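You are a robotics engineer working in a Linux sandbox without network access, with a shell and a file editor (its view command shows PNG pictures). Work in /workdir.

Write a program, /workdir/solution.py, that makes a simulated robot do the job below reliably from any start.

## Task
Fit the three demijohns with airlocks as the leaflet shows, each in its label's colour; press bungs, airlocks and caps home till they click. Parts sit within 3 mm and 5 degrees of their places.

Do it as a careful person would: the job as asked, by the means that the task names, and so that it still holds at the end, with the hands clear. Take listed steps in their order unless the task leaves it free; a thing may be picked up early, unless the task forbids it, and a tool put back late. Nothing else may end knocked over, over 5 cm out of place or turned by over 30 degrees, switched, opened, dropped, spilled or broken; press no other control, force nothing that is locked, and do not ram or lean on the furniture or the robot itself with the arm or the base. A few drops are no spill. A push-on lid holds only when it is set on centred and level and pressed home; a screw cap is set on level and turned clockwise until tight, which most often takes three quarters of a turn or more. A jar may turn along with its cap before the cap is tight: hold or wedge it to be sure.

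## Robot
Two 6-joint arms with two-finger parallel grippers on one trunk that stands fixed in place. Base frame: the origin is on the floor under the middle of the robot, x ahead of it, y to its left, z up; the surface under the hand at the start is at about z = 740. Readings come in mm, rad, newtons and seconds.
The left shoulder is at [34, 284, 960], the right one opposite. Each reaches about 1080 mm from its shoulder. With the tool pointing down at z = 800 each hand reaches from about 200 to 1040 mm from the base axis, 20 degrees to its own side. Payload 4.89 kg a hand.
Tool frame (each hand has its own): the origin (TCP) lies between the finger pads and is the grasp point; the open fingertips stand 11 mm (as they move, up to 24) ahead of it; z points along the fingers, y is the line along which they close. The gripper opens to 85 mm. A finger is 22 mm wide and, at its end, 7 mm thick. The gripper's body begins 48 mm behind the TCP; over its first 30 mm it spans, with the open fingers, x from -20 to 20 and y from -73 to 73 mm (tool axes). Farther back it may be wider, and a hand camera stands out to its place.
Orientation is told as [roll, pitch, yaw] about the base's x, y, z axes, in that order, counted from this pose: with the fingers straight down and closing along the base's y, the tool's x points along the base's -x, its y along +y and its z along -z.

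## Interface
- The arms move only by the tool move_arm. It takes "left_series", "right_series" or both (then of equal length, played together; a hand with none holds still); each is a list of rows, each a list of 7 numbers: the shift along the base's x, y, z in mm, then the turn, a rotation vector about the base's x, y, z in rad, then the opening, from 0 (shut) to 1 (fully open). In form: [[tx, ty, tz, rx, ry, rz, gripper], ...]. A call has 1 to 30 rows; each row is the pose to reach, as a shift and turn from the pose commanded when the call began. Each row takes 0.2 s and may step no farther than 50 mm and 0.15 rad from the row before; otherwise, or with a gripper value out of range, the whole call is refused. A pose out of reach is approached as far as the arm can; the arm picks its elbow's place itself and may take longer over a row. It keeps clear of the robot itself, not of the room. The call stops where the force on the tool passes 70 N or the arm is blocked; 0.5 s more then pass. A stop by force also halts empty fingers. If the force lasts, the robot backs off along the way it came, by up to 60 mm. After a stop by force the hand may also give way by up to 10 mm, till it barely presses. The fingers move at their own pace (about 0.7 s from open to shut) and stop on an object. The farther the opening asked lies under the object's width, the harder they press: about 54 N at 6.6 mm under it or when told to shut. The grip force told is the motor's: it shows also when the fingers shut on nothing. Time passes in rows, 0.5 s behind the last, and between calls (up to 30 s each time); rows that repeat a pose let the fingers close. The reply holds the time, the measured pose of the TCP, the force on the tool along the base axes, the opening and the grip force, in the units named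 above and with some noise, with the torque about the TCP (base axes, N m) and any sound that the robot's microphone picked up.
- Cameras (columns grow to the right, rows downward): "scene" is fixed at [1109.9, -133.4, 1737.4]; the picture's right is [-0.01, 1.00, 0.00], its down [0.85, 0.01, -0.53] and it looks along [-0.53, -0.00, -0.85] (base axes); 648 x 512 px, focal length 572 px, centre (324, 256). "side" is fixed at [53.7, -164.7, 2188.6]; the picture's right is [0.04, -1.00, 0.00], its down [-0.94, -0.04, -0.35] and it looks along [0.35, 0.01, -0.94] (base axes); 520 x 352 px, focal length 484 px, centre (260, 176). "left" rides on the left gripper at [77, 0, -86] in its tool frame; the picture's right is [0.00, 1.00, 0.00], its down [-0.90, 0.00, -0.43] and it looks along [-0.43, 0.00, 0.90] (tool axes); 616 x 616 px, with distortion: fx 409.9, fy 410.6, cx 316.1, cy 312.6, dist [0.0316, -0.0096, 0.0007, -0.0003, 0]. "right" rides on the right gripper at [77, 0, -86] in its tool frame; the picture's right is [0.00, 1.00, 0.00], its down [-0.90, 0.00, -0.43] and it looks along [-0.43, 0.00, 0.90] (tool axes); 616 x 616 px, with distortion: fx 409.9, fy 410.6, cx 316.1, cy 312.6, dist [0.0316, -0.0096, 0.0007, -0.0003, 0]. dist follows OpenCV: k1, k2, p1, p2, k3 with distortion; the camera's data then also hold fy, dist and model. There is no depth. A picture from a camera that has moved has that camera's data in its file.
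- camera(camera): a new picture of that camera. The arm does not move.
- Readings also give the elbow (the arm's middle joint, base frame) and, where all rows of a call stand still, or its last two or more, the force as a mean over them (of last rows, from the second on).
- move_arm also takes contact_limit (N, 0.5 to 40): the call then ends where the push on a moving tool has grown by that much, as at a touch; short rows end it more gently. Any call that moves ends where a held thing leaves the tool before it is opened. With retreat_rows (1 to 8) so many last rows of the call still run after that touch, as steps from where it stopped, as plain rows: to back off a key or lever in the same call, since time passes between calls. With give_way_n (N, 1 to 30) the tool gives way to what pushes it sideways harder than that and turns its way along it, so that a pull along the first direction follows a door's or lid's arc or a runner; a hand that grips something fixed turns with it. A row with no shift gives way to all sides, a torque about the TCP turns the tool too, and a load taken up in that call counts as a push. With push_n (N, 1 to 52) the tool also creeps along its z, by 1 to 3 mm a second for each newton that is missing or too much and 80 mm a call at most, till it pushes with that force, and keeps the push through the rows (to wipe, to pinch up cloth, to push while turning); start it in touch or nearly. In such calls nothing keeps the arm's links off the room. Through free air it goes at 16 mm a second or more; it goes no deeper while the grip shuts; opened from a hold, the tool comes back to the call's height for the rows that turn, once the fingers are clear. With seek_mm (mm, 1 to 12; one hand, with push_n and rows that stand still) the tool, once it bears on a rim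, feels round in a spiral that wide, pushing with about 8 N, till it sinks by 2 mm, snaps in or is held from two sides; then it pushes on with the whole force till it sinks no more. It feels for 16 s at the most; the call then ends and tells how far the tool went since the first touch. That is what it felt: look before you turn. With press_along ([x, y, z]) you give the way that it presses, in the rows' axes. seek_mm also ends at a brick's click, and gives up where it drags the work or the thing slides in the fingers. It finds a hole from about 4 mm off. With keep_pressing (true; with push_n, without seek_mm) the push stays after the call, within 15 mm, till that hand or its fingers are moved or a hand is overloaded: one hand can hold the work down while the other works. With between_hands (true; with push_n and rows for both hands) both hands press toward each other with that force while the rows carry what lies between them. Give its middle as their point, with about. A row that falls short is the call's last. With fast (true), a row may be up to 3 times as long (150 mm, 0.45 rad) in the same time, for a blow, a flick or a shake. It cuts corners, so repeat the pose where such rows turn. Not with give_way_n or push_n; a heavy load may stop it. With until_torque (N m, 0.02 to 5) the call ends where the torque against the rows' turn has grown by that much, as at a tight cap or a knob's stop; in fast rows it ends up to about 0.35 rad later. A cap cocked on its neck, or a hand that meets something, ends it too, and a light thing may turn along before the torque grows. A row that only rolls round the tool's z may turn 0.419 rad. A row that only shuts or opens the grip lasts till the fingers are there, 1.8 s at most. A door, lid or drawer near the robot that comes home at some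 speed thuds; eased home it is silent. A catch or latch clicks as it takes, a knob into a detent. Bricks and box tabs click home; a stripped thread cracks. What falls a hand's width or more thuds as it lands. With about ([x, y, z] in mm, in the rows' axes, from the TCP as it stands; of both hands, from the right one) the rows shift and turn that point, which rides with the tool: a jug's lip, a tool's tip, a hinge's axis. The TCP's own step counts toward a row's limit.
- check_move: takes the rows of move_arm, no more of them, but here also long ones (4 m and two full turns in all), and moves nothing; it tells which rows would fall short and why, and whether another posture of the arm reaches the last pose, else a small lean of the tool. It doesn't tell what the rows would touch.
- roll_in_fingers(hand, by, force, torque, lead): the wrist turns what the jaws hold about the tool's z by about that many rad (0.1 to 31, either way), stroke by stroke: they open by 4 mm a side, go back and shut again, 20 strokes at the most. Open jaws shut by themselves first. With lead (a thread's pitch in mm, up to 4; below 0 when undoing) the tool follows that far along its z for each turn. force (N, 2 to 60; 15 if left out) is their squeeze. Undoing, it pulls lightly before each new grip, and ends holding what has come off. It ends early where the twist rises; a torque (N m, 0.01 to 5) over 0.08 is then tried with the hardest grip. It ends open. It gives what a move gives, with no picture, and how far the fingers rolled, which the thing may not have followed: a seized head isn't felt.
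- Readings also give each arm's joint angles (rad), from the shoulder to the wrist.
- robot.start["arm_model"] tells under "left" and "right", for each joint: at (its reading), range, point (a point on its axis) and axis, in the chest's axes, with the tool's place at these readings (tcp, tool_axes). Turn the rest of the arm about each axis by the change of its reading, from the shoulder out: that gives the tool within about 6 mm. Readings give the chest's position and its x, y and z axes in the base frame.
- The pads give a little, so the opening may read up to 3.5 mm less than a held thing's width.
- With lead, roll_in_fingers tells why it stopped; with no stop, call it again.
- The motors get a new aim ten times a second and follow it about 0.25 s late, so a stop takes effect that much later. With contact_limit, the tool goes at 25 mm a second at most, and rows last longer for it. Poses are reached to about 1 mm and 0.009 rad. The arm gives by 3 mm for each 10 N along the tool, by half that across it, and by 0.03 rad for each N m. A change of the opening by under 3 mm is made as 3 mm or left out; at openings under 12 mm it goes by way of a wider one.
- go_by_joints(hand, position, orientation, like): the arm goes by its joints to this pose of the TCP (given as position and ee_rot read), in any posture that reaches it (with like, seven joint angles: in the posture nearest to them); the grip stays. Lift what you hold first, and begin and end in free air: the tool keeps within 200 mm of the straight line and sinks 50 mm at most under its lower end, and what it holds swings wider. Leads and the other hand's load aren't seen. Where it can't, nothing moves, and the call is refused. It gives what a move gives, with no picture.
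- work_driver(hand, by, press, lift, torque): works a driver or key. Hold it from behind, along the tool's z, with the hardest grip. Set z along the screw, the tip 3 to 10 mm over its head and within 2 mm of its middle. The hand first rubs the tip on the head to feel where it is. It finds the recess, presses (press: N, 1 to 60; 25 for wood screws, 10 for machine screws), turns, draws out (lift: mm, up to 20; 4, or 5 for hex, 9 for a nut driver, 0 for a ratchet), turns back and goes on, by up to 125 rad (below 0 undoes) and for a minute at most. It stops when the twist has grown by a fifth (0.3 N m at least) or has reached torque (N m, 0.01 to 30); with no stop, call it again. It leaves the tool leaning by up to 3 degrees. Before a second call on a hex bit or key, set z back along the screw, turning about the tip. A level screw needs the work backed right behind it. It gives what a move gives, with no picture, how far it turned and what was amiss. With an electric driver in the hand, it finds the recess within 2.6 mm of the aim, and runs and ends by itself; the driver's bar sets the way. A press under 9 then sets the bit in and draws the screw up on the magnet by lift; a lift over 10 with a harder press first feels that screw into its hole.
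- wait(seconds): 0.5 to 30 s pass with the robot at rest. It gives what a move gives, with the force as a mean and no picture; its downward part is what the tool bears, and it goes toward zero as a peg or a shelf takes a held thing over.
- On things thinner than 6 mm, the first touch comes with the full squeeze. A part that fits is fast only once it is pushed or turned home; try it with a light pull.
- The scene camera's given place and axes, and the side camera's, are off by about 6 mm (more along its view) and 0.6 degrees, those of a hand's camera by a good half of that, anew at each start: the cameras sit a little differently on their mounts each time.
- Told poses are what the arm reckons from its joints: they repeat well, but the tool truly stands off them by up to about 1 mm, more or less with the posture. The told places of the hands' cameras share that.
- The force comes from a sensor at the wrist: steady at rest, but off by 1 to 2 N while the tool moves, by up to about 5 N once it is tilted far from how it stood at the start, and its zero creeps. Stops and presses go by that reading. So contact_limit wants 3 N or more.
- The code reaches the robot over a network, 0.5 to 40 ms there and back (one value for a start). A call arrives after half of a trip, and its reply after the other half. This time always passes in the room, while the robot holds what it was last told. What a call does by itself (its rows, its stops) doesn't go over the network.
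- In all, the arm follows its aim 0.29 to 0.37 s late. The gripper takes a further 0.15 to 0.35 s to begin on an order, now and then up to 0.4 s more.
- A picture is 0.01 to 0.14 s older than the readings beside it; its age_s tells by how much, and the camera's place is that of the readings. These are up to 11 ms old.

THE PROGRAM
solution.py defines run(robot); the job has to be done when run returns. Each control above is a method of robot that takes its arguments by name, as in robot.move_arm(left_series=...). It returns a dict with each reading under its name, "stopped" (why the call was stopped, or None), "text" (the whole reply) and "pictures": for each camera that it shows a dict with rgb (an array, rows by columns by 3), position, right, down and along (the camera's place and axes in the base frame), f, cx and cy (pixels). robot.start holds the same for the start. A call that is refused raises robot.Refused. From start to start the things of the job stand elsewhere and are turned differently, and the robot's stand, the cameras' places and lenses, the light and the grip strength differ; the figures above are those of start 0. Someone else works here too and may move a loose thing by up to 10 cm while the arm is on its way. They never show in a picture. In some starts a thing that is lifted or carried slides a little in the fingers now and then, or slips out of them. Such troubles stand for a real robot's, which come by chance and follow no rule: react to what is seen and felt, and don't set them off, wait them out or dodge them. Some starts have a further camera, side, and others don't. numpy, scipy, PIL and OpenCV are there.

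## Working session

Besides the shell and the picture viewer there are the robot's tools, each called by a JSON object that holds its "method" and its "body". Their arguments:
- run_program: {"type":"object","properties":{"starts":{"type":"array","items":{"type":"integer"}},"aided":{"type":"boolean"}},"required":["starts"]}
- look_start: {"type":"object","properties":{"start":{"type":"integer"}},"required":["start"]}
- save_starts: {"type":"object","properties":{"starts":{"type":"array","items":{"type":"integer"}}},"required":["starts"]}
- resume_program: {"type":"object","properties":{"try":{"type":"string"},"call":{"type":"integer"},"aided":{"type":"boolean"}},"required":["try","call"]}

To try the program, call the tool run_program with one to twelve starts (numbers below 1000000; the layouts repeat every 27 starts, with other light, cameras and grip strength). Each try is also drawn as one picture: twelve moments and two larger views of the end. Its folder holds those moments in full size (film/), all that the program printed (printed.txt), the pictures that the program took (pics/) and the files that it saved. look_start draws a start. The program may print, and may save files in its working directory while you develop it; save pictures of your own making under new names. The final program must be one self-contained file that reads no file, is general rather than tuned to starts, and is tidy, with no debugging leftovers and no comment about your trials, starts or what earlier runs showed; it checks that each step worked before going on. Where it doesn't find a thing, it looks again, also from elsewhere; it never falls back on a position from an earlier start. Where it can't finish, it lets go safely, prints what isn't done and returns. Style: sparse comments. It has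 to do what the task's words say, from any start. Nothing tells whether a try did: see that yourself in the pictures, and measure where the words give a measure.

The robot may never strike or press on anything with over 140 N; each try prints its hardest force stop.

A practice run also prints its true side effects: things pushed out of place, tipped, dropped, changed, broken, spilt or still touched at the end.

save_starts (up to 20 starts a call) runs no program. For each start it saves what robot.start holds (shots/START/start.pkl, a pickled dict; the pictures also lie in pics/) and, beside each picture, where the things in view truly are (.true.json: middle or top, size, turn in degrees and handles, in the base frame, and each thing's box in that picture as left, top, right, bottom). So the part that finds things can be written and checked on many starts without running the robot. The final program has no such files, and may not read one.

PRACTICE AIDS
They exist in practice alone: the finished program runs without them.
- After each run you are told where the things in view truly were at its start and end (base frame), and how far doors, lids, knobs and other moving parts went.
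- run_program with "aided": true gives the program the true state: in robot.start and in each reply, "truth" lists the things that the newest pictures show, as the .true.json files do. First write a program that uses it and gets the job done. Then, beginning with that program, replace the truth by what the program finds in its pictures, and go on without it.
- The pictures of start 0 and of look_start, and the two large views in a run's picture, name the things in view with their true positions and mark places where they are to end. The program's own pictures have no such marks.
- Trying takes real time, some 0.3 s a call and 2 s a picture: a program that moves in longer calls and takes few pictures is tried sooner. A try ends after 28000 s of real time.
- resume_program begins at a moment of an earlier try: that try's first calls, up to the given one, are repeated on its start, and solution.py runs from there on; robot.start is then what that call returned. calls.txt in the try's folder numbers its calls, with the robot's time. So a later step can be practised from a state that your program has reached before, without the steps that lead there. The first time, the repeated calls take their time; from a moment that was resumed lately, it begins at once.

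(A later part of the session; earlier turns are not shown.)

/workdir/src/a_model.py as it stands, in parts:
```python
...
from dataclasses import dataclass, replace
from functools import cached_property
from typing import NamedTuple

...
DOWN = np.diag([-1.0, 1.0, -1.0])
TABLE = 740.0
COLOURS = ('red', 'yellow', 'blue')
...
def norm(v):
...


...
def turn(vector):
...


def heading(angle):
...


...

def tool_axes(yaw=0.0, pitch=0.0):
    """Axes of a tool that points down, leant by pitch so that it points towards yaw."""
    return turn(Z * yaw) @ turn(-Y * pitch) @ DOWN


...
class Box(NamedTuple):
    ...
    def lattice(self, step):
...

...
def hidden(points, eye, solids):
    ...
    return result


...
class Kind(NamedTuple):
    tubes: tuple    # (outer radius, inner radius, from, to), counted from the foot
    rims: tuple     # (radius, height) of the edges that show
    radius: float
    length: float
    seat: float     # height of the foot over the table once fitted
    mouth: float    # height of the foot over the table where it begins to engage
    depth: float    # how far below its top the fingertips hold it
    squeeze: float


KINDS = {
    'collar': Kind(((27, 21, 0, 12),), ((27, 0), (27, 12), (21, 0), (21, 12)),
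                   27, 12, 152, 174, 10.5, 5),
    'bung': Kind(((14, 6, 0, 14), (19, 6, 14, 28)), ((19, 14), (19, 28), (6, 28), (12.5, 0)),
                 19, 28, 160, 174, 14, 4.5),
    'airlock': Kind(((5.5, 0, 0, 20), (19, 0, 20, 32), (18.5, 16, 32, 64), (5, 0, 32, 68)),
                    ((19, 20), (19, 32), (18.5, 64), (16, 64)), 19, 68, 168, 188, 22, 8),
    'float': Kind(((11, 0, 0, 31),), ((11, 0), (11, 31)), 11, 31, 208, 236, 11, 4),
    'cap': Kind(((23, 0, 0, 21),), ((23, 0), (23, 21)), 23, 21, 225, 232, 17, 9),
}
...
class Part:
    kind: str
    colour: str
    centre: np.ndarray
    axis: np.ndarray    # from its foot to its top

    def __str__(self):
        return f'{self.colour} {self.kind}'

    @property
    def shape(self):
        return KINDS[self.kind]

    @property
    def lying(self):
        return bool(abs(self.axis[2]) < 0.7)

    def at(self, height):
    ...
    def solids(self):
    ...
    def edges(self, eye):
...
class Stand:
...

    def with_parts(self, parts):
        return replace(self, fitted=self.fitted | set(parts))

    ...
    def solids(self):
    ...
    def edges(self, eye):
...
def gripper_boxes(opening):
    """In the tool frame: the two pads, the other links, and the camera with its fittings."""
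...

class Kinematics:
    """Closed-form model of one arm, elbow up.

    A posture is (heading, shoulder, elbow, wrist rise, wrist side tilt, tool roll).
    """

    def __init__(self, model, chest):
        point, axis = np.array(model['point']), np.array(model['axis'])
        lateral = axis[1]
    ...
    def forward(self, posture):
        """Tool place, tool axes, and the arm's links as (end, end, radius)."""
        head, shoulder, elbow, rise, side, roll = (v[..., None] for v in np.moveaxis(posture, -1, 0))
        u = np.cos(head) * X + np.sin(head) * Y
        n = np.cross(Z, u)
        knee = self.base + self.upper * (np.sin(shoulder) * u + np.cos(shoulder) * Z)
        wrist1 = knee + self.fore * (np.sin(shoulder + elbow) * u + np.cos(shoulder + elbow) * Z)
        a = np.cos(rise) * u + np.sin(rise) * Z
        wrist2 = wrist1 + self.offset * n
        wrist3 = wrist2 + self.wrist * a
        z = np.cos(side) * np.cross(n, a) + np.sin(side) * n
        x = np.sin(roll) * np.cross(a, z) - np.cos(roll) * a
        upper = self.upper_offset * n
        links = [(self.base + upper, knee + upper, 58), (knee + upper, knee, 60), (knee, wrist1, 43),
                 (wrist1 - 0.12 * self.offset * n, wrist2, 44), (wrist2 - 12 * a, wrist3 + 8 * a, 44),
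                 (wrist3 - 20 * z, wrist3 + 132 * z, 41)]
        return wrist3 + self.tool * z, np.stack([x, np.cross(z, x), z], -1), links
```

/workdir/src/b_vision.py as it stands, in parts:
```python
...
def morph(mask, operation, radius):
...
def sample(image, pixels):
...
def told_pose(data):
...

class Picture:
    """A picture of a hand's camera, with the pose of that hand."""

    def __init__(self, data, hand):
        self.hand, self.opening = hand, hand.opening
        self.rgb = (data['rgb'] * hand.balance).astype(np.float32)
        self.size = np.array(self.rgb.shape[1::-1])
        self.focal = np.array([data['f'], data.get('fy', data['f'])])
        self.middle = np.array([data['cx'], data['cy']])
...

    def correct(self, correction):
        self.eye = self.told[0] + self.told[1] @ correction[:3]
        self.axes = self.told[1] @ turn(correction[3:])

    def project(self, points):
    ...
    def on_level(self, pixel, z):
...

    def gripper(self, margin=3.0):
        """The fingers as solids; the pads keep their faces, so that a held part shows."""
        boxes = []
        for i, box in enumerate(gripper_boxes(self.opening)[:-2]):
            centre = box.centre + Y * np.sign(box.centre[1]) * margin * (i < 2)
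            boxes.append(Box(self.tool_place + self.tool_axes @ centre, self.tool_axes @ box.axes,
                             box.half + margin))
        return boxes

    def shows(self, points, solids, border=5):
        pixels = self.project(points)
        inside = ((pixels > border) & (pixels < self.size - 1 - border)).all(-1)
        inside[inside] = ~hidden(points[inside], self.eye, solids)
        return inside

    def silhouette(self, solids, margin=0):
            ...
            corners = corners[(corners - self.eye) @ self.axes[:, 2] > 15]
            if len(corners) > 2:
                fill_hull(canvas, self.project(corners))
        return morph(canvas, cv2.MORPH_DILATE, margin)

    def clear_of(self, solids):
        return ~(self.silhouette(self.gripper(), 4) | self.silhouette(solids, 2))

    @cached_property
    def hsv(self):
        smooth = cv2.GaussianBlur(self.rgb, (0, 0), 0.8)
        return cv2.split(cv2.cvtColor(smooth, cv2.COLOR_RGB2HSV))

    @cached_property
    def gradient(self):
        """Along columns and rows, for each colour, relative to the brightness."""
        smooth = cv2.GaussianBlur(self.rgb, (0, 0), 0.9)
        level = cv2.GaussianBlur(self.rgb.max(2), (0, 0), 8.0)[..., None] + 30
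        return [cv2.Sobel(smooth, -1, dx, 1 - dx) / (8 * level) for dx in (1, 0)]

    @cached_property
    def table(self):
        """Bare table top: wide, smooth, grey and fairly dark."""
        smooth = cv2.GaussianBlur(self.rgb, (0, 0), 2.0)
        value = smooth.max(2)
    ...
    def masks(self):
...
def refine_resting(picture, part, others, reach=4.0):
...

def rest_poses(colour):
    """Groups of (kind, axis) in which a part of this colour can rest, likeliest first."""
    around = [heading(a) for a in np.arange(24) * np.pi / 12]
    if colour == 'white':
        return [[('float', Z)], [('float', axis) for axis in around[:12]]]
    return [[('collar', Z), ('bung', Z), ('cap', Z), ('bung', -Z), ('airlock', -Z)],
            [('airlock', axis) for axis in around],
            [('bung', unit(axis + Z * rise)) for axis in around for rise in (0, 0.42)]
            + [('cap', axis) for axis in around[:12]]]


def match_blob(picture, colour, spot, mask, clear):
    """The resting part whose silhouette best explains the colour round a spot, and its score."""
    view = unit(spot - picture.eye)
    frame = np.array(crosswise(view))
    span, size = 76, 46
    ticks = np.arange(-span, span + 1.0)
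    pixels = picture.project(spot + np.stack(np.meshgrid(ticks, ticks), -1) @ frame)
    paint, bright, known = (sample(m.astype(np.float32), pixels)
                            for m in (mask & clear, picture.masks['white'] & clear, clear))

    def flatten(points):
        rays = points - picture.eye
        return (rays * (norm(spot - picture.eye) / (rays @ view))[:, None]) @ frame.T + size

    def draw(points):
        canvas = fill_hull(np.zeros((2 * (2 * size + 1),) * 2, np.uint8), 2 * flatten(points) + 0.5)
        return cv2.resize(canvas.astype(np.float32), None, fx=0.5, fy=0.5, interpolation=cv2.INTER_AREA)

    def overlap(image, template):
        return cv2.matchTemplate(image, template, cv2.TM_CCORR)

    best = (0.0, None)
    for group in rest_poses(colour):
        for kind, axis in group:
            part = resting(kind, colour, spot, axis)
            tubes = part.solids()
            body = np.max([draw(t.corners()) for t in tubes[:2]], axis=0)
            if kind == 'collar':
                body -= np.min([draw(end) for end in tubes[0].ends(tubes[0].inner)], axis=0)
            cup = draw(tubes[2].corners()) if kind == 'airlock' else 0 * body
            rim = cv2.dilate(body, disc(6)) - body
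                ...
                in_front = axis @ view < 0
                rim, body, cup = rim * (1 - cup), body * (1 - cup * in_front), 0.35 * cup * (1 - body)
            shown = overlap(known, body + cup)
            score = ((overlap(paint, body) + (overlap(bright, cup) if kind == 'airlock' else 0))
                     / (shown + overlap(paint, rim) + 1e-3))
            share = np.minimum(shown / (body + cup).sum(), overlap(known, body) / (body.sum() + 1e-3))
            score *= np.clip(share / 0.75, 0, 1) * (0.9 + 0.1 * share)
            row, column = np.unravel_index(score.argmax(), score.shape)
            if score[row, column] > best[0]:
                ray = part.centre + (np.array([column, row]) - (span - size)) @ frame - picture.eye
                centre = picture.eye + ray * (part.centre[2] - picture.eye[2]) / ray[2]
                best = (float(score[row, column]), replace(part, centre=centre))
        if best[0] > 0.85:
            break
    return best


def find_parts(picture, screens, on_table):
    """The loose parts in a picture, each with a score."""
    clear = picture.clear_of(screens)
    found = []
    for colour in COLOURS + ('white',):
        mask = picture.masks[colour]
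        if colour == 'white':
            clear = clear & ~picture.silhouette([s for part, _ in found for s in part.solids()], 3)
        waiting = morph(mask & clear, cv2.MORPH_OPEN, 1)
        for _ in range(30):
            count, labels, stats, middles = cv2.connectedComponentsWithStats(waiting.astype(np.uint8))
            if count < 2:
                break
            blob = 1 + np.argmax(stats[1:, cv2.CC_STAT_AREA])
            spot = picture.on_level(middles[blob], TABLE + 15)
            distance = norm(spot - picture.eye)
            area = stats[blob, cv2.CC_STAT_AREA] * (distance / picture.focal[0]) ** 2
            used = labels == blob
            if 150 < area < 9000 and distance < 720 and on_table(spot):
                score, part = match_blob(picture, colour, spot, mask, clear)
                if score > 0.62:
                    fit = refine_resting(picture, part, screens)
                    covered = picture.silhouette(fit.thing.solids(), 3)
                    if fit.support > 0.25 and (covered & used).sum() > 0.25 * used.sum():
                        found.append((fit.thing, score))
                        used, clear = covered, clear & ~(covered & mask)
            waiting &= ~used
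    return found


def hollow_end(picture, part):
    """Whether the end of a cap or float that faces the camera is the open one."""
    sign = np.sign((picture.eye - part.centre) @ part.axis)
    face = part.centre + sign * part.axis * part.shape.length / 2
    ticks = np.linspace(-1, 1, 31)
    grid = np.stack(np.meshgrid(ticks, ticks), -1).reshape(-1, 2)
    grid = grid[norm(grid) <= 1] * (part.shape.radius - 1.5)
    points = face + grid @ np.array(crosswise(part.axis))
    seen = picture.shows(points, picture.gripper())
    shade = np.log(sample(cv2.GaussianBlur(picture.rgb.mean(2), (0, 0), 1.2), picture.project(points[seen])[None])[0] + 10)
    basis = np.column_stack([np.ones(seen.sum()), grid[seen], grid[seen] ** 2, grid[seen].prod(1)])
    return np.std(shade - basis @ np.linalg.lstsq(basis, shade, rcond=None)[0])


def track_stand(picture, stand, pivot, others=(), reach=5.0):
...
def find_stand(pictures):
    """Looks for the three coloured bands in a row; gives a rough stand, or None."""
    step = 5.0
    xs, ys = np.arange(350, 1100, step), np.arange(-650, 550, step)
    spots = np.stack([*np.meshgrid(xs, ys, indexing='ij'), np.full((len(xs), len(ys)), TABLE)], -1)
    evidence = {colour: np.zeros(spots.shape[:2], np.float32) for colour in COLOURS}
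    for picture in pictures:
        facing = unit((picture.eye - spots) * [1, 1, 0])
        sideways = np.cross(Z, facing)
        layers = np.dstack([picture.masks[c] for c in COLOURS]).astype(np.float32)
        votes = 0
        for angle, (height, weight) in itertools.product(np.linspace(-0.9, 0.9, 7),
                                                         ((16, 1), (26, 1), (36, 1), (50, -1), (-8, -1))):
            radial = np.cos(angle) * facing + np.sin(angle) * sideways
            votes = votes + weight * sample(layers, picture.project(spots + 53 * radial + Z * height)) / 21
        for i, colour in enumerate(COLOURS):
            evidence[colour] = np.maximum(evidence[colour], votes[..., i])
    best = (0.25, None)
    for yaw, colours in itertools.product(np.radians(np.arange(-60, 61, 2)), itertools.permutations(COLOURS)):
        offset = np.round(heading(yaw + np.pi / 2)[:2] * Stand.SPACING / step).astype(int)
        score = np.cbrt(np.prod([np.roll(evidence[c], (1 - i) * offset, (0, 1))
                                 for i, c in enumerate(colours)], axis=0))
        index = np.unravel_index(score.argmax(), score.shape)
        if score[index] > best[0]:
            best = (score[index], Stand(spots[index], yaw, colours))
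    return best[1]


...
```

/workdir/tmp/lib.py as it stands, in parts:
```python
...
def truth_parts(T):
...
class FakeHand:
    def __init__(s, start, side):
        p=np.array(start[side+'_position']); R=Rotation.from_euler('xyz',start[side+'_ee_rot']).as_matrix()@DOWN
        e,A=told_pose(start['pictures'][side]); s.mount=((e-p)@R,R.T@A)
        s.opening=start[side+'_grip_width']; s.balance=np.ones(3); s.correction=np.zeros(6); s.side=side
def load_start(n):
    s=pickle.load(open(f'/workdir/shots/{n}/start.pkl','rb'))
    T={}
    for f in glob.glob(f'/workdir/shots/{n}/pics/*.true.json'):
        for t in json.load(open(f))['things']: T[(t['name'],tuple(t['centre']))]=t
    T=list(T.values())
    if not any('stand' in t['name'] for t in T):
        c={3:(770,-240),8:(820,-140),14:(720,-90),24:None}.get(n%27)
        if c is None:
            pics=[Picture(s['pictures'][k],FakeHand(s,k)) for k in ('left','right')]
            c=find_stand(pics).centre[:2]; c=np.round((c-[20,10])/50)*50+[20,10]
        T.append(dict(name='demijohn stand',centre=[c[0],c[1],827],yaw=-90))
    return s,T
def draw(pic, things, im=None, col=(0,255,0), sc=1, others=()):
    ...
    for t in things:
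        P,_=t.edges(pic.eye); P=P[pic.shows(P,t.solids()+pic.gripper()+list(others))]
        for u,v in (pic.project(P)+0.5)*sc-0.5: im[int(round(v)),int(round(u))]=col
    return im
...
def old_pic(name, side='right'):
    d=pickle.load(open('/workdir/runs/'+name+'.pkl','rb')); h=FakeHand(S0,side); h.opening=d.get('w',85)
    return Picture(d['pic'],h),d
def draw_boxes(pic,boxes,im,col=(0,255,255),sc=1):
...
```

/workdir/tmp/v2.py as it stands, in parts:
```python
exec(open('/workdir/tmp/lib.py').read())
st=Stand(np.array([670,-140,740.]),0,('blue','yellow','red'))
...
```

View /workdir/tmp/a.jpg

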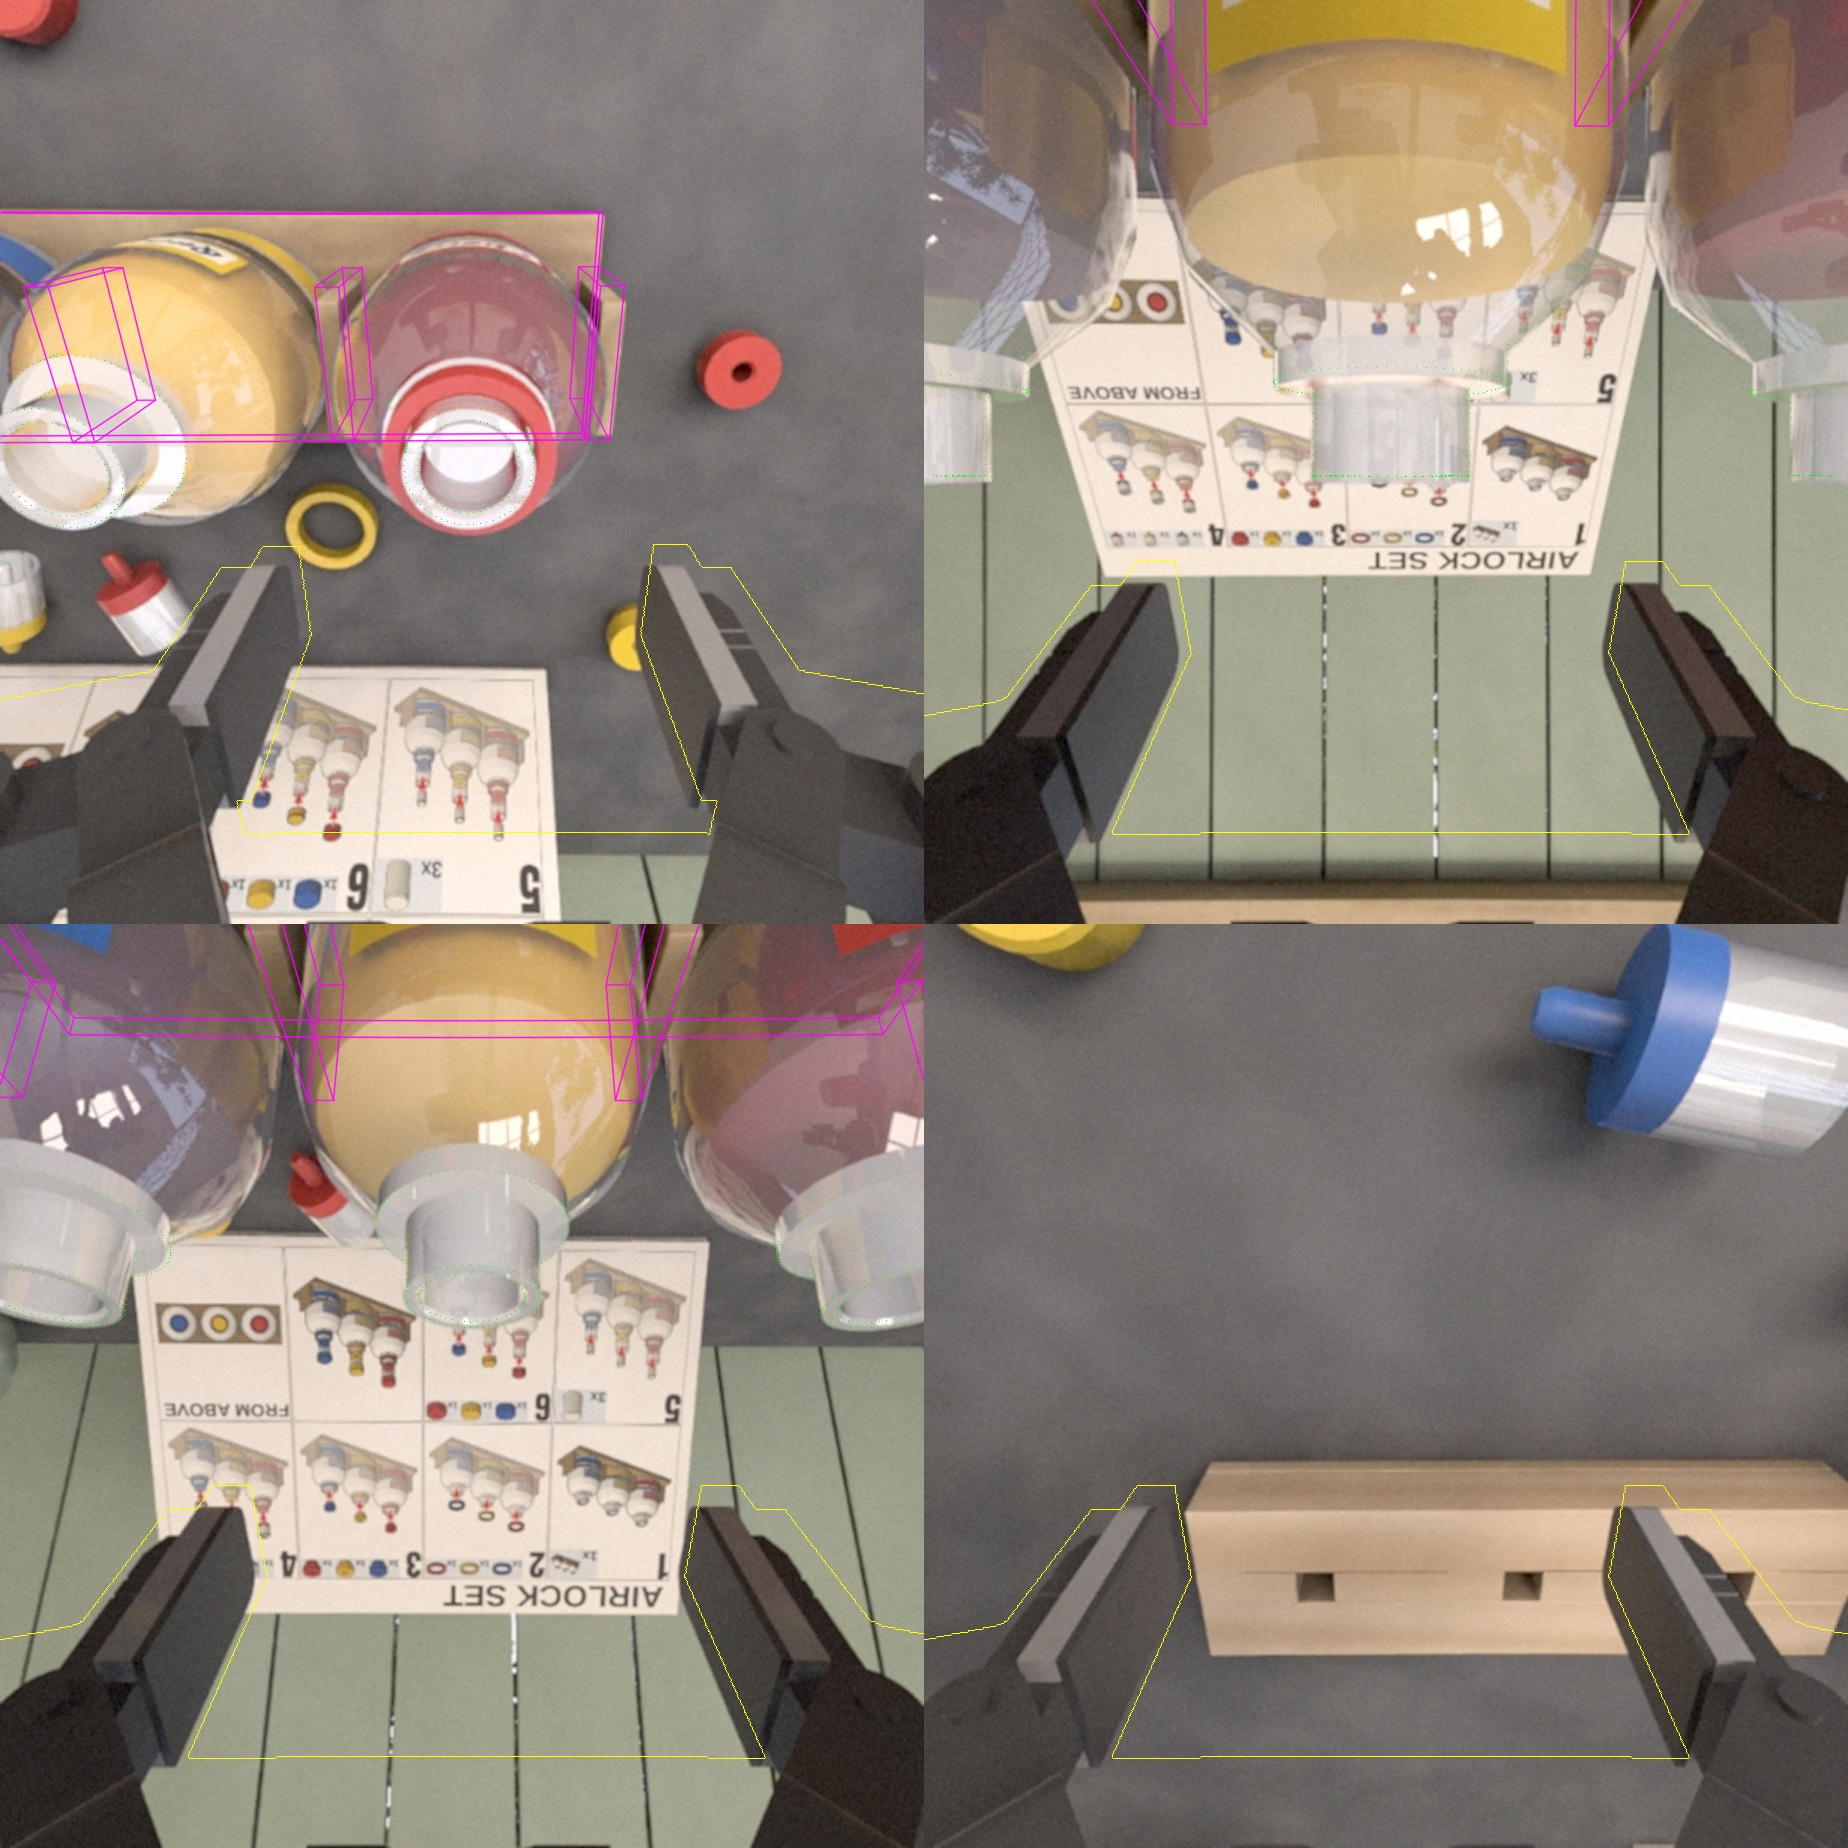

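```bash
cd /workdir; python - <<'EOF'
s=open('src/a_model.py').read()
s=s.replace("from functools import cached_property\n","from functools import cached_property, lru_cache\n")
s=s.replace('''def tool_axes(yaw=0.0, pitch=0.0):
    """Axes of a tool that points down, leant by pitch so that it points towards yaw."""
    return turn(Z * yaw) @ turn(-Y * pitch) @ DOWN
''','''def angle_between(a, b):
    return np.arccos(np.clip(a @ b, -1, 1))


def turn_between(a, b):
    """Rotation vectors that take the axes a to the axes b."""
    return Rotation.from_matrix(b @ np.swapaxes(a, -1, -2)).as_rotvec()


def table_grid(xs, ys):
    return np.stack([*np.meshgrid(xs, ys, indexing='ij'), np.full((len(xs), len(ys)), TABLE)], -1)
''')
s=s.replace('''    mouth: float    # height of the foot over the table where it begins to engage
    depth: float    # how far below its top the fingertips hold it
    squeeze: float
''','''    mouth: float    # height of the foot over the table where it begins to engage
    lead: float     # how far it goes in from there before it meets resistance
    depth: float    # how far below its top the fingers may reach while it is fitted
    squeeze: float  # how far under its width the fingers are told to close
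    push: float     # N, while it is held; 0 for a part that does not click
''')
s=s.replace('''                   27, 12, 152, 174, 10.5, 5),''','''                   27, 12, 152, 174, 16, 10.5, 5, 0),''')
s=s.replace('''                 19, 28, 160, 174, 14, 4.5),''','''                 19, 28, 160, 174, 2.5, 13, 5, 18),''')
s=s.replace('''(16, 64)), 19, 68, 168, 188, 22, 8),''','''(16, 64)), 19, 68, 168, 188, 6, 36, 8, 48),''')
s=s.replace('''11, 31, 208, 236, 11, 4),''','''11, 31, 208, 236, 18, 8, 4, 0),''')
s=s.replace('''23, 21, 225, 232, 17, 9),''','''23, 21, 225, 232, 1.2, 17, 9, 40),''')
s=s.replace('''    axis: np.ndarray    # from its foot to its top

    def __str__(self):
        return f'{self.colour} {self.kind}'
''','''    axis: np.ndarray    # from its foot to its top
    score: float = 1.0

    def __str__(self):
        return f'{self.colour} {self.kind}'
''')
s=s.replace('''    def with_parts(self, parts):''','''    def hull(self, margin=0.0):
        height = (self.top - TABLE) / 2
        return Box(self.centre + Z * height, self.axes, np.append(self.BOARD[:2] + margin, height))

    def with_parts(self, parts):''')
s=s.replace('''class Kinematics:''','''@lru_cache(maxsize=64)
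def gripper_points(opening, step):
    """Points in the fingertips, and in the rest of the gripper."""
    clouds = [box.lattice(step) for box in gripper_boxes(opening)]
    return np.concatenate(clouds[:4]), np.concatenate(clouds[4:])


class Kinematics:''')
s=s.replace('''        """Tool place, tool axes, and the arm's links as (end, end, radius)."""''','''        """Tool place, tool axes, and the centres and radii of balls that fill the arm."""''')
s=s.replace('''        links = [(self.base + upper, knee + upper, 58), (knee + upper, knee, 60), (knee, wrist1, 43),
                 (wrist1 - 0.12 * self.offset * n, wrist2, 44), (wrist2 - 12 * a, wrist3 + 8 * a, 44),
                 (wrist3 - 20 * z, wrist3 + 132 * z, 41)]
        return wrist3 + self.tool * z, np.stack([x, np.cross(z, x), z], -1), links
''','''        links = [(self.base + upper, knee + upper, 58, 10), (knee + upper, knee, 60, 4), (knee, wrist1, 43, 12),
                 (wrist1 - 0.12 * self.offset * n, wrist2, 44, 5), (wrist2 - 12 * a, wrist3 + 8 * a, 44, 5),
                 (wrist3 - 20 * z, wrist3 + 132 * z, 41, 8)]
        balls = np.concatenate([np.linspace(p, q, count, axis=-2) for p, q, _, count in links], -2)
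        radii = np.concatenate([[radius] * count for _, _, radius, count in links])
        return wrist3 + self.tool * z, np.stack([x, np.cross(z, x), z], -1), balls, radii
''')
open('src/a_model.py','w').write(s)

s=open('src/b_vision.py').read()
a=s.index('class Picture:'); b=s.index('    def correct(self, correction):')
s=s[:a]+'''def white_balance(rgb):
    """Gains that make the table grey."""
    smooth = cv2.GaussianBlur(rgb[:len(rgb) // 2].astype(np.float32), (0, 0), 3.0).reshape(-1, 3)
    value = smooth.max(1)
    dull = smooth[(value - smooth.min(1) < 0.25 * value) & (value < 190)]
    if len(dull) < 1000:
        return np.ones(3)
    ratio = np.median(dull / (dull.mean(1, keepdims=True) + 1e-3), axis=0)
    return 1 / ratio


class Picture:
    """A picture of a hand's camera, with the pose of that hand."""

    def __init__(self, data, hand, opening):
        self.data, self.hand, self.opening = data, hand, opening
        self.size = np.array(data['rgb'].shape[1::-1])
        self.focal = np.array([data['f'], data.get('fy', data['f'])])
        self.middle = np.array([data['cx'], data['cy']])
        self.lens = np.array(data.get('dist', np.zeros(5)), float)
        self.told = told_pose(data)
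        self.tool_axes = self.told[1] @ hand.mount[1].T
        self.tool_place = self.told[0] - self.tool_axes @ hand.mount[0]
        self.correct(hand.correction)

    def afresh(self):
        return Picture(self.data, self.hand, self.opening)

'''+s[b:]
a=s.index('    def gripper(self, margin=3.0):'); b=s.index('    def shows(')
s=s[:a]+'''    @cached_property
    def gripper(self):
        """The fingers as solids; the pads keep their faces, so that a held part shows."""
        boxes = gripper_boxes(self.opening)[:-2]
        boxes[:2] = [Box(box.centre + 1.5 * Y * np.sign(box.centre[1]), box.axes, box.half + 1.5) for box in boxes[:2]]
        return [Box(self.tool_place + self.tool_axes @ box.centre, self.tool_axes @ box.axes, box.half)
                for box in boxes]

'''+s[b:]
s=s.replace('gripper()','gripper')
s=s.replace('''    @cached_property
    def hsv(self):''','''    @cached_property
    def rgb(self):
        return (self.data['rgb'] * self.hand.balance).astype(np.float32)

    @cached_property
    def hsv(self):''')
s=s.replace('''def rest_poses(colour):
    """Groups of (kind, axis) in which a part of this colour can rest, likeliest first."""
    around = [heading(a) for a in np.arange(24) * np.pi / 12]
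    if colour == 'white':
        return [[('float', Z)], [('float', axis) for axis in around[:12]]]
    return [[('collar', Z), ('bung', Z), ('cap', Z), ('bung', -Z), ('airlock', -Z)],''','''def rest_poses(colour, hints):
    """Groups of (kind, axis) in which a part of this colour can rest, likeliest first."""
    around = [heading(a) for a in np.arange(24) * np.pi / 12]
    if colour == 'white':
        return [[('float', Z)] + hints, [('float', axis) for axis in around[:12]]]
    return [[('collar', Z), ('bung', Z), ('cap', Z), ('airlock', -Z)] + hints,''')
s=s.replace('''def match_blob(picture, colour, spot, mask, clear):
    """The resting part whose silhouette best explains the colour round a spot, and its score."""''','''def match_blob(picture, colour, spot, clear, hints):
    """The resting part whose silhouette best explains the colour round a spot."""''')
s=s.replace("for m in (mask & clear, picture.masks['white'] & clear, clear))","for m in (picture.masks[colour] & clear, picture.masks['white'] & clear, clear))")
s=s.replace('''    best = (0.0, None)
    for group in rest_poses(colour):''','''    best = Part('', colour, spot, Z, 0.0)
    for group in rest_poses(colour, hints):''')
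s=s.replace('''            if score[row, column] > best[0]:''','''            if score[row, column] > best.score:''')
s=s.replace('''                best = (float(score[row, column]), replace(part, centre=centre))
        if best[0] > 0.85:''','''                best = replace(part, centre=centre, score=float(score[row, column]))
        if best.score > (0.76 if best.kind == 'collar' else 0.84):''')
a=s.index('def find_parts('); b=s.index('def hollow_end')
s=s[:a]+'''def stands_on_table(picture, part, clear):
    _, saturation, _ = picture.hsv
    outline = picture.silhouette(part.solids())
    away = cv2.distanceTransform((~outline).astype(np.uint8), cv2.DIST_L2, 3)
    away *= norm(part.centre - picture.eye) / picture.focal[0]
    ring = (away > 4) & (away < 12) & clear
    grey = ring & (saturation < 0.25) & ~picture.masks['white']
    return grey.sum() > 0.45 * ring.sum() and (picture.table & (away < 25)).any()


def find_parts(picture, screens, known):
    """The loose parts that a picture shows."""
    clear = picture.clear_of(screens)
    near_table = morph(picture.table, cv2.MORPH_DILATE, 14)
    found = []
    for colour in COLOURS + ('white',):
        mask = picture.masks[colour]
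        if colour == 'white':
            clear = clear & ~picture.silhouette([s for part in found for s in part.solids()], 3)
        waiting = morph(mask & clear, cv2.MORPH_OPEN, 1)
        for _ in range(40):
            count, labels, stats, middles = cv2.connectedComponentsWithStats(waiting.astype(np.uint8))
            if count < 2:
                break
            blob = 1 + np.argmax(stats[1:, cv2.CC_STAT_AREA])
            spot = picture.on_level(middles[blob], TABLE + 15)
            distance = norm(spot - picture.eye)
            area = stats[blob, cv2.CC_STAT_AREA] * (distance / picture.focal[0]) ** 2
            used = labels == blob
            if 150 < area < 9000 and distance < 720 and (used & near_table).any():
                hints = [(p.kind, p.axis) for p in known
                         if p.colour == colour and p.axis[2] < 0.7 and norm(p.centre - spot) < 45]
                part = match_blob(picture, colour, spot, clear, hints)
                if part.score > 0.68:
                    part, support, _ = refine_resting(picture, part, screens)
                    covered = picture.silhouette(part.solids(), 3)
                    if (support > 0.25 and (covered & used).sum() > 0.25 * used.sum()
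                            and stands_on_table(picture, part, clear)):
                        found.append(part)
                        used, clear = covered, clear & ~(covered & mask)
            waiting &= ~used
    return found


def colour_share(picture, part, screens):
    """How much of a part's outline shows its colour; None where the picture can't tell."""
    points = part.edges(picture.eye)[0]
    points = points[~hidden(points, picture.eye, part.solids())]
    seen = picture.shows(points, picture.gripper + screens)
    if seen.mean() < 0.35:
        return None
    mask = morph(picture.masks[part.colour], cv2.MORPH_DILATE, 3).astype(np.float32)
    return float(sample(mask, picture.project(points[seen])[None]).mean())


'''+s[b:]
s=s.replace('''    xs, ys = np.arange(350, 1100, step), np.arange(-650, 550, step)
    spots = np.stack([*np.meshgrid(xs, ys, indexing='ij'), np.full((len(xs), len(ys)), TABLE)], -1)
''','''    spots = table_grid(np.arange(350, 1100, step), np.arange(-650, 550, step))
''')
open('src/b_vision.py','w').write(s)

s=open('tmp/lib.py').read()
s=s.replace("pic.gripper()","pic.gripper").replace("Picture(s['pictures'][k],FakeHand(s,k))","Picture(s['pictures'][k],FakeHand(s,k),85)").replace("Picture(d['pic'],h),d","Picture(d['pic'],h,h.opening),d")
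s=s.replace("s.balance=np.ones(3)","s.balance=white_balance(start['pictures'][side]['rgb'])")
open('tmp/lib.py','w').write(s)
EOF
cat > tmp/v3.py <<'EOF'
exec(open('/workdir/tmp/lib.py').read())
E=[];sc=[];tt=[];sup=[]
for n in range(47):
    s,T=load_start(n); parts,stand,holder=truth_parts(T)
    pics=[Picture(s['pictures'][k],FakeHand(s,k),85) for k in ('left','right')]
    st=find_stand(pics)
    if st is None: print(n,'NO STAND'); continue
    fits=[track_stand(p,st,st.centre,reach=12) for p in pics]
    print(n,(st.centre-stand.centre)[:2],round(st.yaw,2),st.colours==stand.colours,[((f.thing.centre-stand.centre)[:2].round(0),round(f.support,2),f.count) for f in fits])
    for p,f in zip(pics,fits):
        t=time.time(); F=find_parts(p,(f.thing if f.support>0.3 else stand).solids(),[]); tt.append(time.time()-t)
        for part in F:
            near=min(parts,key=lambda q:norm(q.centre-part.centre))
            if str(near)!=str(part) or norm(near.centre-part.centre)>14 or near.axis@part.axis<0.97: print('     BAD',p.hand.side,part,round(part.score,2),'|',near,(part.centre-near.centre),part.axis,p.project(part.centre))
            else: sc.append((part.kind,part.score))
        for q in parts:
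            P=q.edges(p.eye)[0]
            if p.shows(P,p.gripper+stand.solids(),12).mean()>0.95 and norm(q.centre-p.eye)<680 and not any(norm(f.centre-q.centre)<20 for f in F): print('     MISS',p.hand.side,q,p.project(q.centre))
for k in KINDS: print(k,np.percentile([v for a,v in sc if a==k],[0,5,50,100]))
print(np.mean(tt),np.max(tt))
EOF
python tmp/v3.py
```

```text
0 [5. 0.] 0.0 True [(array([2., 3.]), 0.81, 261), (array([-0., -2.]), 0.87, 584)]
     MISS right white float [580.78  65.16]
1 [5. 0.] 0.0 True [(array([-3., -0.]), 0.79, 136), (array([-1.,  2.]), 0.69, 656)]
     BAD right white float 0.81 | red airlock [18.39 18.23 -8.  ] [-0.73  0.69  0.  ] [  4.46 266.74]
     BAD right white float 0.82 | white float [ 3.46  1.48 -4.  ] [0.96 0.29 0.  ] [427.01 465.87]
2 [5. 0.] 0.0 True [(array([ 3., -7.]), 0.66, 175), (array([4., 0.]), 0.71, 644)]
     BAD left yellow airlock 0.92 | yellow bung [-6.49  1.46 20.  ] [ 0.  0. -1.] [250.33 161.1 ]
     BAD left blue airlock 0.89 | blue bung [-7.7   2.17 20.  ] [ 0.  0. -1.] [228.52 230.74]
     MISS left yellow bung [252.13 165.84]
     MISS left blue bung [230.67 233.07]
     MISS right white float [403.85 370.66]
3 [10.  5.] 0.0 True [(array([-4.,  9.]), 0.85, 36), (array([2., 1.]), 0.84, 694)]
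     BAD right red bung 0.81 | red cap [-4.16 19.44  8.33] [ 0.43 -0.81  0.39] [  7.38 234.  ]
4 [5. 0.] 0.0 True [(array([ 5., -4.]), 0.84, 227), (array([ 0., -2.]), 0.88, 573)]
     MISS right white float [577.19 165.03]
5 [10.  5.] 0.0 True [(array([ 3., -3.]), 0.68, 95), (array([4., 1.]), 0.73, 490)]
6 [ 0. -5.] 0.0 True [(array([-3., -1.]), 0.63, 189), (array([-1., -3.]), 0.61, 648)]
     BAD left blue airlock 0.91 | blue bung [-9.36  1.64 20.  ] [ 0.  0. -1.] [262.01 226.65]
     MISS left blue bung [263.15 230.62]
     BAD right red bung 0.71 | red bung [ 5.15 -6.63  5.  ] [ 0.24 -0.97  0.  ] [389.16 414.79]
     BAD right white float 0.85 | blue airlock [-10.68  19.34  -8.  ] [0.99 0.15 0.  ] [184.12 406.06]
7 [-5.  5.] 0.0 True [(array([-2.,  7.]), 0.87, 45), (array([-6.,  2.]), 0.69, 700)]
8 [5. 5.] 0.0 True [(array([-1.,  3.]), 0.79, 222), (array([1., 1.]), 0.89, 346)]
     BAD right red bung 0.81 | red cap [-4.8   2.71  9.  ] [ 0.22 -0.97  0.  ] [421.96 450.37]
     BAD right white float 0.76 | blue airlock [14.47  1.44 -8.  ] [-0.01  1.    0.  ] [361.46 460.36]
9 [5. 0.] -0.03 True [(array([-1.,  1.]), 0.81, 268), (array([-0., -2.]), 0.52, 482)]
     BAD right red airlock 0.92 | red bung [-2.65 -4.35 20.  ] [ 0.  0. -1.] [428.9  113.78]
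     BAD right white float 0.79 | yellow airlock [ 3.32  0.54 -8.  ] [0.9  0.43 0.  ] [ 8.62 27.75]
     BAD right white float 0.77 | blue airlock [ 122.68 -225.9    -8.  ] [-0.54  0.84  0.  ] [ 23.14 458.58]
     BAD right white float 0.82 | white float [146.29 163.03  -4.  ] [0.88 0.47 0.  ] [584.25 451.99]
     MISS right red bung [427.88 117.15]
10 [5. 5.] 0.0 True [(array([1., 4.]), 0.88, 43), (array([2., 3.]), 0.75, 700)]
     BAD left yellow airlock 0.91 | yellow bung [-0.21  2.07 20.  ] [ 0.  0. -1.] [237.14  60.51]
     MISS left yellow bung [238.66  63.28]
11 [ 5. -5.] 0.0 True [(array([-0.,  1.]), 0.83, 269), (array([ 1., -2.]), 0.86, 506)]
     BAD right white float 0.77 | white float [ 1.98  8.49 -4.  ] [0.9  0.43 0.  ] [587.25 362.76]
12 [10.  0.] 0.0 True [(array([0., 4.]), 0.82, 179), (array([ 3., -2.]), 0.79, 352)]
13 [ 5. -5.] 0.0 True [(array([-2.,  4.]), 0.87, 369), (array([ 1., -6.]), 0.76, 564)]
     MISS left blue airlock [ 97.75 389.41]
     BAD right yellow bung 0.86 | yellow cap [ 1.06 -2.29  8.33] [-0.86 -0.34  0.39] [247.05 433.42]
14 [5. 0.] 0.0 True [(array([-0.,  8.]), 0.94, 43), (array([-1., -2.]), 0.56, 488)]
     BAD right white float 0.76 | white float [11.    6.65 -4.  ] [-0.76  0.65  0.  ] [316.33 436.51]
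15 [5. 5.] 0.0 True [(array([-2., -1.]), 0.74, 180), (array([-0.,  0.]), 0.84, 594)]
     BAD right yellow cap 0.87 | yellow cap [-14.38  10.52  13.  ] [-0.03  1.    0.  ] [187.02 430.11]
16 [5. 5.] 0.0 True [(array([-8., 10.]), 0.71, 49), (array([ 3., -0.]), 0.78, 370)]
     BAD left blue bung 0.79 | blue cap [-4.43 14.7   9.  ] [-0.72 -0.69  0.  ] [ 17.48 419.97]
17 [5. 5.] 0.0 True [(array([-5.,  3.]), 0.86, 51), (array([-2.,  2.]), 0.83, 489)]
     BAD right red bung 0.9 | red cap [-13.56   6.76   4.  ] [0. 0. 1.] [ 68.57 423.38]
18 [0. 0.] 0.0 True [(array([-0., -3.]), 0.78, 120), (array([-3., -0.]), 0.87, 713)]
     BAD right red bung 0.73 | red airlock [-9.17  4.27 -0.67] [ 0.73 -0.57  0.39] [306.52 327.28]
     BAD right blue airlock 0.92 | blue bung [-2.73 -3.18 20.  ] [ 0.  0. -1.] [391.31 115.16]
     BAD right white float 0.86 | red airlock [28.41 -7.8  -8.  ] [0.39 0.92 0.  ] [298.09 349.38]
     MISS right blue bung [390.98 118.07]
19 [5. 0.] 0.0 True [(array([ 1., -0.]), 0.97, 28), (array([-0., -3.]), 0.65, 687)]
     BAD left white float 0.74 | blue collar [-138.14  342.74    5.  ] [0.01 1.   0.  ] [421.35  22.32]
     BAD right blue bung 0.85 | blue airlock [-8.67  0.5  -5.  ] [0. 0. 1.] [ 69.9  360.79]
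     BAD right white float 0.85 | blue airlock [ 32.49 -24.15  -8.  ] [0.42 0.91 0.  ] [ 59.65 387.55]
20 [5. 0.] 0.0 True [(array([-2.,  7.]), 0.83, 173), (array([-0.,  0.]), 0.86, 590)]
     BAD right yellow airlock 0.9 | yellow bung [-1.12 -1.77 20.  ] [ 0.  0. -1.] [389.62 121.55]
     MISS right yellow bung [388.12 122.5 ]
21 [5. 0.] 0.0 True [(array([-1.,  4.]), 0.71, 49), (array([1., 1.]), 0.62, 606)]
22 [5. 0.] 0.0 True [(array([-6.,  9.]), 0.93, 51), (array([-2., -2.]), 0.57, 625)]
     BAD left yellow airlock 0.91 | yellow bung [-3.45  6.48 20.  ] [ 0.  0. -1.] [246.87 159.63]
     MISS left yellow bung [243.95 161.27]
     BAD right yellow airlock 0.74 | yellow cap [-4.82 43.17  9.  ] [0.4  0.92 0.  ] [ 26.64 272.7 ]
     BAD right blue airlock 0.92 | blue bung [-3.7  -4.52 20.  ] [ 0.  0. -1.] [420.07  90.56]
     MISS right blue bung [419.58  96.03]
23 [5. 5.] 0.0 True [(array([-8.,  2.]), 0.93, 28), (array([-2.,  0.]), 0.75, 565)]
     BAD right red bung 0.85 | red airlock [-7.01 12.59 -5.  ] [0. 0. 1.] [ 83.   318.18]
     BAD right white float 0.87 | red airlock [ 19.95 -25.03  -8.  ] [0.84 0.55 0.  ] [ 57.79 337.39]
24 [5. 0.] 0.0 True [(array([-4., -7.]), 0.7, 80), (array([-3., -5.]), 0.56, 490)]
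     BAD right white float 0.79 | blue cap [-299.33  -38.72    1.  ] [-0.01  1.    0.  ] [597.25  11.  ]
     BAD right white float 0.81 | red airlock [-249.77  -27.99   -8.  ] [0.01 1.   0.  ] [36.41 10.02]
     BAD right white float 0.78 | blue cap [-299.43  -83.67    1.  ] [0.01 1.   0.  ] [550.81  11.47]
25 [5. 0.] 0.0 True [(array([ 2., 10.]), 0.75, 163), (array([-1., -1.]), 0.86, 598)]
     BAD left yellow airlock 0.93 | yellow bung [-0.98  5.02 20.  ] [ 0.  0. -1.] [275.53 149.49]
     MISS left yellow bung [272.29 149.11]
     BAD right yellow bung 0.85 | yellow airlock [-11.59   7.32  -5.  ] [0. 0. 1.] [196.57 417.74]
26 [10. 10.] 0.0 True [(array([-1., 10.]), 0.54, 260), (array([4., 3.]), 0.56, 576)]
     BAD left white float 0.81 | yellow bung [-252.82  123.74   -3.  ] [-0.01  1.    0.  ] [533.74  12.22]
     BAD left white float 0.82 | yellow bung [-253.1   167.24   -3.  ] [-0.01  1.    0.  ] [582.3   11.39]
     BAD right red bung 0.79 | red bung [17.33  2.42  5.  ] [ 0.23 -0.97  0.  ] [396.89 428.71]
27 [ 0. -5.] -0.03 True [(array([-3.,  0.]), 0.86, 277), (array([-5., -3.]), 0.83, 660)]
     BAD right yellow bung 0.8 | yellow cap [-4.   15.95  8.33] [-0.7  -0.6   0.39] [  8.19 191.57]
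     MISS right white float [573.2   76.62]
28 [ 5. -5.] 0.0 True [(array([-3.,  5.]), 0.74, 145), (array([-1., -5.]), 0.68, 602)]
     BAD right blue airlock 0.91 | blue bung [-7.29 -6.76 20.  ] [ 0.  0. -1.] [328.74 226.59]
     BAD right white float 0.72 | red airlock [ 6.14 -8.11 -8.  ] [-0.95  0.31  0.  ] [ 13.57 259.49]
     MISS right blue bung [333.82 228.59]
29 [ 5. -5.] 0.0 True [(array([-2.,  2.]), 0.96, 43), (array([-1., -5.]), 0.59, 699)]
     BAD left white float 0.77 | red bung [236.8  115.53  -3.  ] [-0.04  1.    0.  ] [171.44 479.7 ]
     MISS right white float [376.81 363.45]
30 [ 0. -5.] 0.0 True [(array([1., 7.]), 0.75, 41), (array([-6., -5.]), 0.78, 516)]
31 [0. 0.] 0.0 True [(array([-2.,  2.]), 0.58, 237), (array([-4., -3.]), 0.8, 352)]
     BAD left blue airlock 0.88 | blue bung [-7.29  0.65 20.  ] [ 0.  0. -1.] [344.99 267.26]
     MISS left blue bung [343.37 267.5 ]
     BAD right red bung 0.73 | red bung [ -5.57 -10.7    4.33] [-0.56  0.73  0.39] [607.83 167.46]
     BAD right blue bung 0.85 | blue airlock [-15.22  -2.57  -5.  ] [0. 0. 1.] [249.5  437.96]
     BAD right white float 0.86 | blue airlock [32.84 -2.5  -8.  ] [-0.16  0.99  0.  ] [252.33 464.41]
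32 [ 5. -5.] 0.0 True [(array([-1., -9.]), 0.76, 149), (array([ 3., -4.]), 0.82, 524)]
33 [0. 0.] 0.0 True [(array([-3., -2.]), 0.76, 224), (array([-1., -2.]), 0.8, 695)]
     BAD left blue airlock 0.91 | blue bung [-5.83  1.34 20.  ] [ 0.  0. -1.] [263.77 225.18]
     MISS left blue bung [264.88 226.04]
     BAD right white float 0.76 | blue airlock [-0.97 12.97 -8.  ] [-0.53  0.85  0.  ] [190.07 390.39]
34 [ 0. -5.] 0.0 True [(array([-4.,  4.]), 0.71, 42), (array([-1., -4.]), 0.58, 700)]
35 [5. 0.] 0.0 True [(array([-4., -3.]), 0.8, 89), (array([ 1., -2.]), 0.74, 320)]
     BAD right white float 0.86 | blue airlock [16.33 -1.68 -8.  ] [0. 1. 0.] [359.28 451.99]
36 [5. 0.] 0.0 True [(array([-7.,  1.]), 0.6, 334), (array([ 1., -1.]), 0.78, 470)]
     BAD right red bung 0.71 | red cap [ 5.14 -7.61  9.  ] [ 0.18 -0.98  0.  ] [366.13 380.42]
     BAD right white float 0.69 | blue airlock [ 175.82 -115.63   -8.  ] [ 1.   -0.05  0.  ] [165.07 502.95]
     BAD right white float 0.86 | white float [127.45 130.52  -4.  ] [0.04 1.   0.  ] [598.64 461.35]
37 [0. 0.] 0.0 True [(array([ 1., -4.]), 0.8, 205), (array([-3., -0.]), 0.75, 690)]
     BAD left yellow airlock 0.9 | yellow bung [-0.45 -4.3  20.  ] [ 0.  0. -1.] [368.87 187.55]
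     MISS left yellow bung [370.53 185.3 ]
38 [5. 0.] 0.0 True [(array([-4.,  4.]), 0.72, 241), (array([3., 0.]), 0.81, 483)]
     BAD right red bung 0.85 | red airlock [-7.22 -4.86 -5.  ] [0. 0. 1.] [416.03 369.29]
     BAD right white float 0.8 | white float [ 4.61  8.45 -4.  ] [0.86 0.51 0.  ] [591.21 363.11]
     BAD right white float 0.82 | red airlock [34.4  11.36 -8.  ] [-0.37  0.93  0.  ] [424.66 394.86]
39 [0. 0.] 0.0 True [(array([  9., -10.]), 0.73, 340), (array([-9., -2.]), 0.7, 403)]
     BAD left yellow airlock 0.9 | yellow bung [ 0.01 -5.73 20.  ] [ 0.  0. -1.] [249.76 167.09]
     BAD left white float 0.92 | white float [  4.55 -14.66   0.5 ] [0. 0. 1.] [ 55.72 293.58]
     MISS left yellow bung [257.12 165.17]
     BAD right red bung 0.72 | red bung [ -3.31 -10.25   4.33] [-0.54  0.75  0.39] [608.74 180.28]
40 [5. 0.] 0.0 True [(array([-4.,  3.]), 0.7, 241), (array([ 1., -1.]), 0.79, 311)]
     BAD left blue bung 0.85 | blue bung [4.86 6.13 5.  ] [0.51 0.86 0.  ] [  9.97 209.1 ]
41 [ 5. -5.] 0.0 True [(array([-2.,  5.]), 0.92, 39), (array([ 1., -1.]), 0.87, 664)]
     BAD left yellow bung 0.77 | yellow bung [ 3.98 -4.23  5.  ] [-0.77  0.64  0.  ] [201.     6.25]
     BAD left white float 0.71 | white float [91.2 78.  -4. ] [0.05 1.   0.  ] [ 15.62 427.96]
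42 [5. 0.] 0.0 True [(array([ 3., -2.]), 0.8, 338), (array([ 2., -1.]), 0.83, 403)]
     BAD right white float 0.84 | yellow airlock [30.9  16.77 -8.  ] [-0.68  0.73  0.  ] [414.28 432.58]
43 [5. 5.] 0.0 True [(array([1., 5.]), 0.47, 277), (array([2., 2.]), 0.89, 303)]
44 [5. 0.] 0.0 True [(array([-3.,  6.]), 0.84, 39), (array([-0., -2.]), 0.73, 632)]
     BAD right white float 0.72 | yellow airlock [ 3.25  0.63 -8.  ] [-0.85  0.52  0.  ] [ 12.3 322.7]
45 [0. 5.] 0.0 True [(array([-8.,  2.]), 0.62, 139), (array([-4.,  4.]), 0.85, 501)]
     BAD left white float 0.85 | white float [  39.56 -113.12   -4.  ] [0.03 1.   0.  ] [ 16.39 464.13]
     BAD right white float 0.73 | red airlock [18.71 -0.66 -8.  ] [0.32 0.95 0.  ] [384.88 361.29]
46 [ 5. -5.] 0.0 True [(array([-6., -1.]), 0.88, 69), (array([-1., -5.]), 0.88, 518)]
     BAD left white float 0.7 | yellow airlock [ 2.01 23.49 -8.  ] [-0.91  0.41  0.  ] [ 35.05 308.93]
     BAD left white float 0.86 | yellow airlock [ 2.36 -2.34 -8.  ] [-0.98  0.22  0.  ] [ 13.62 309.2 ]
collar [0.68 0.74 0.81 0.88]
bung [0.86 0.88 0.92 0.95]
airlock [0.69 0.82 0.88 0.93]
float [0.68 0.79 0.9  0.94]
cap [0.85 0.93 0.95 0.97]
0.8964569162815175 2.015237331390381
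```

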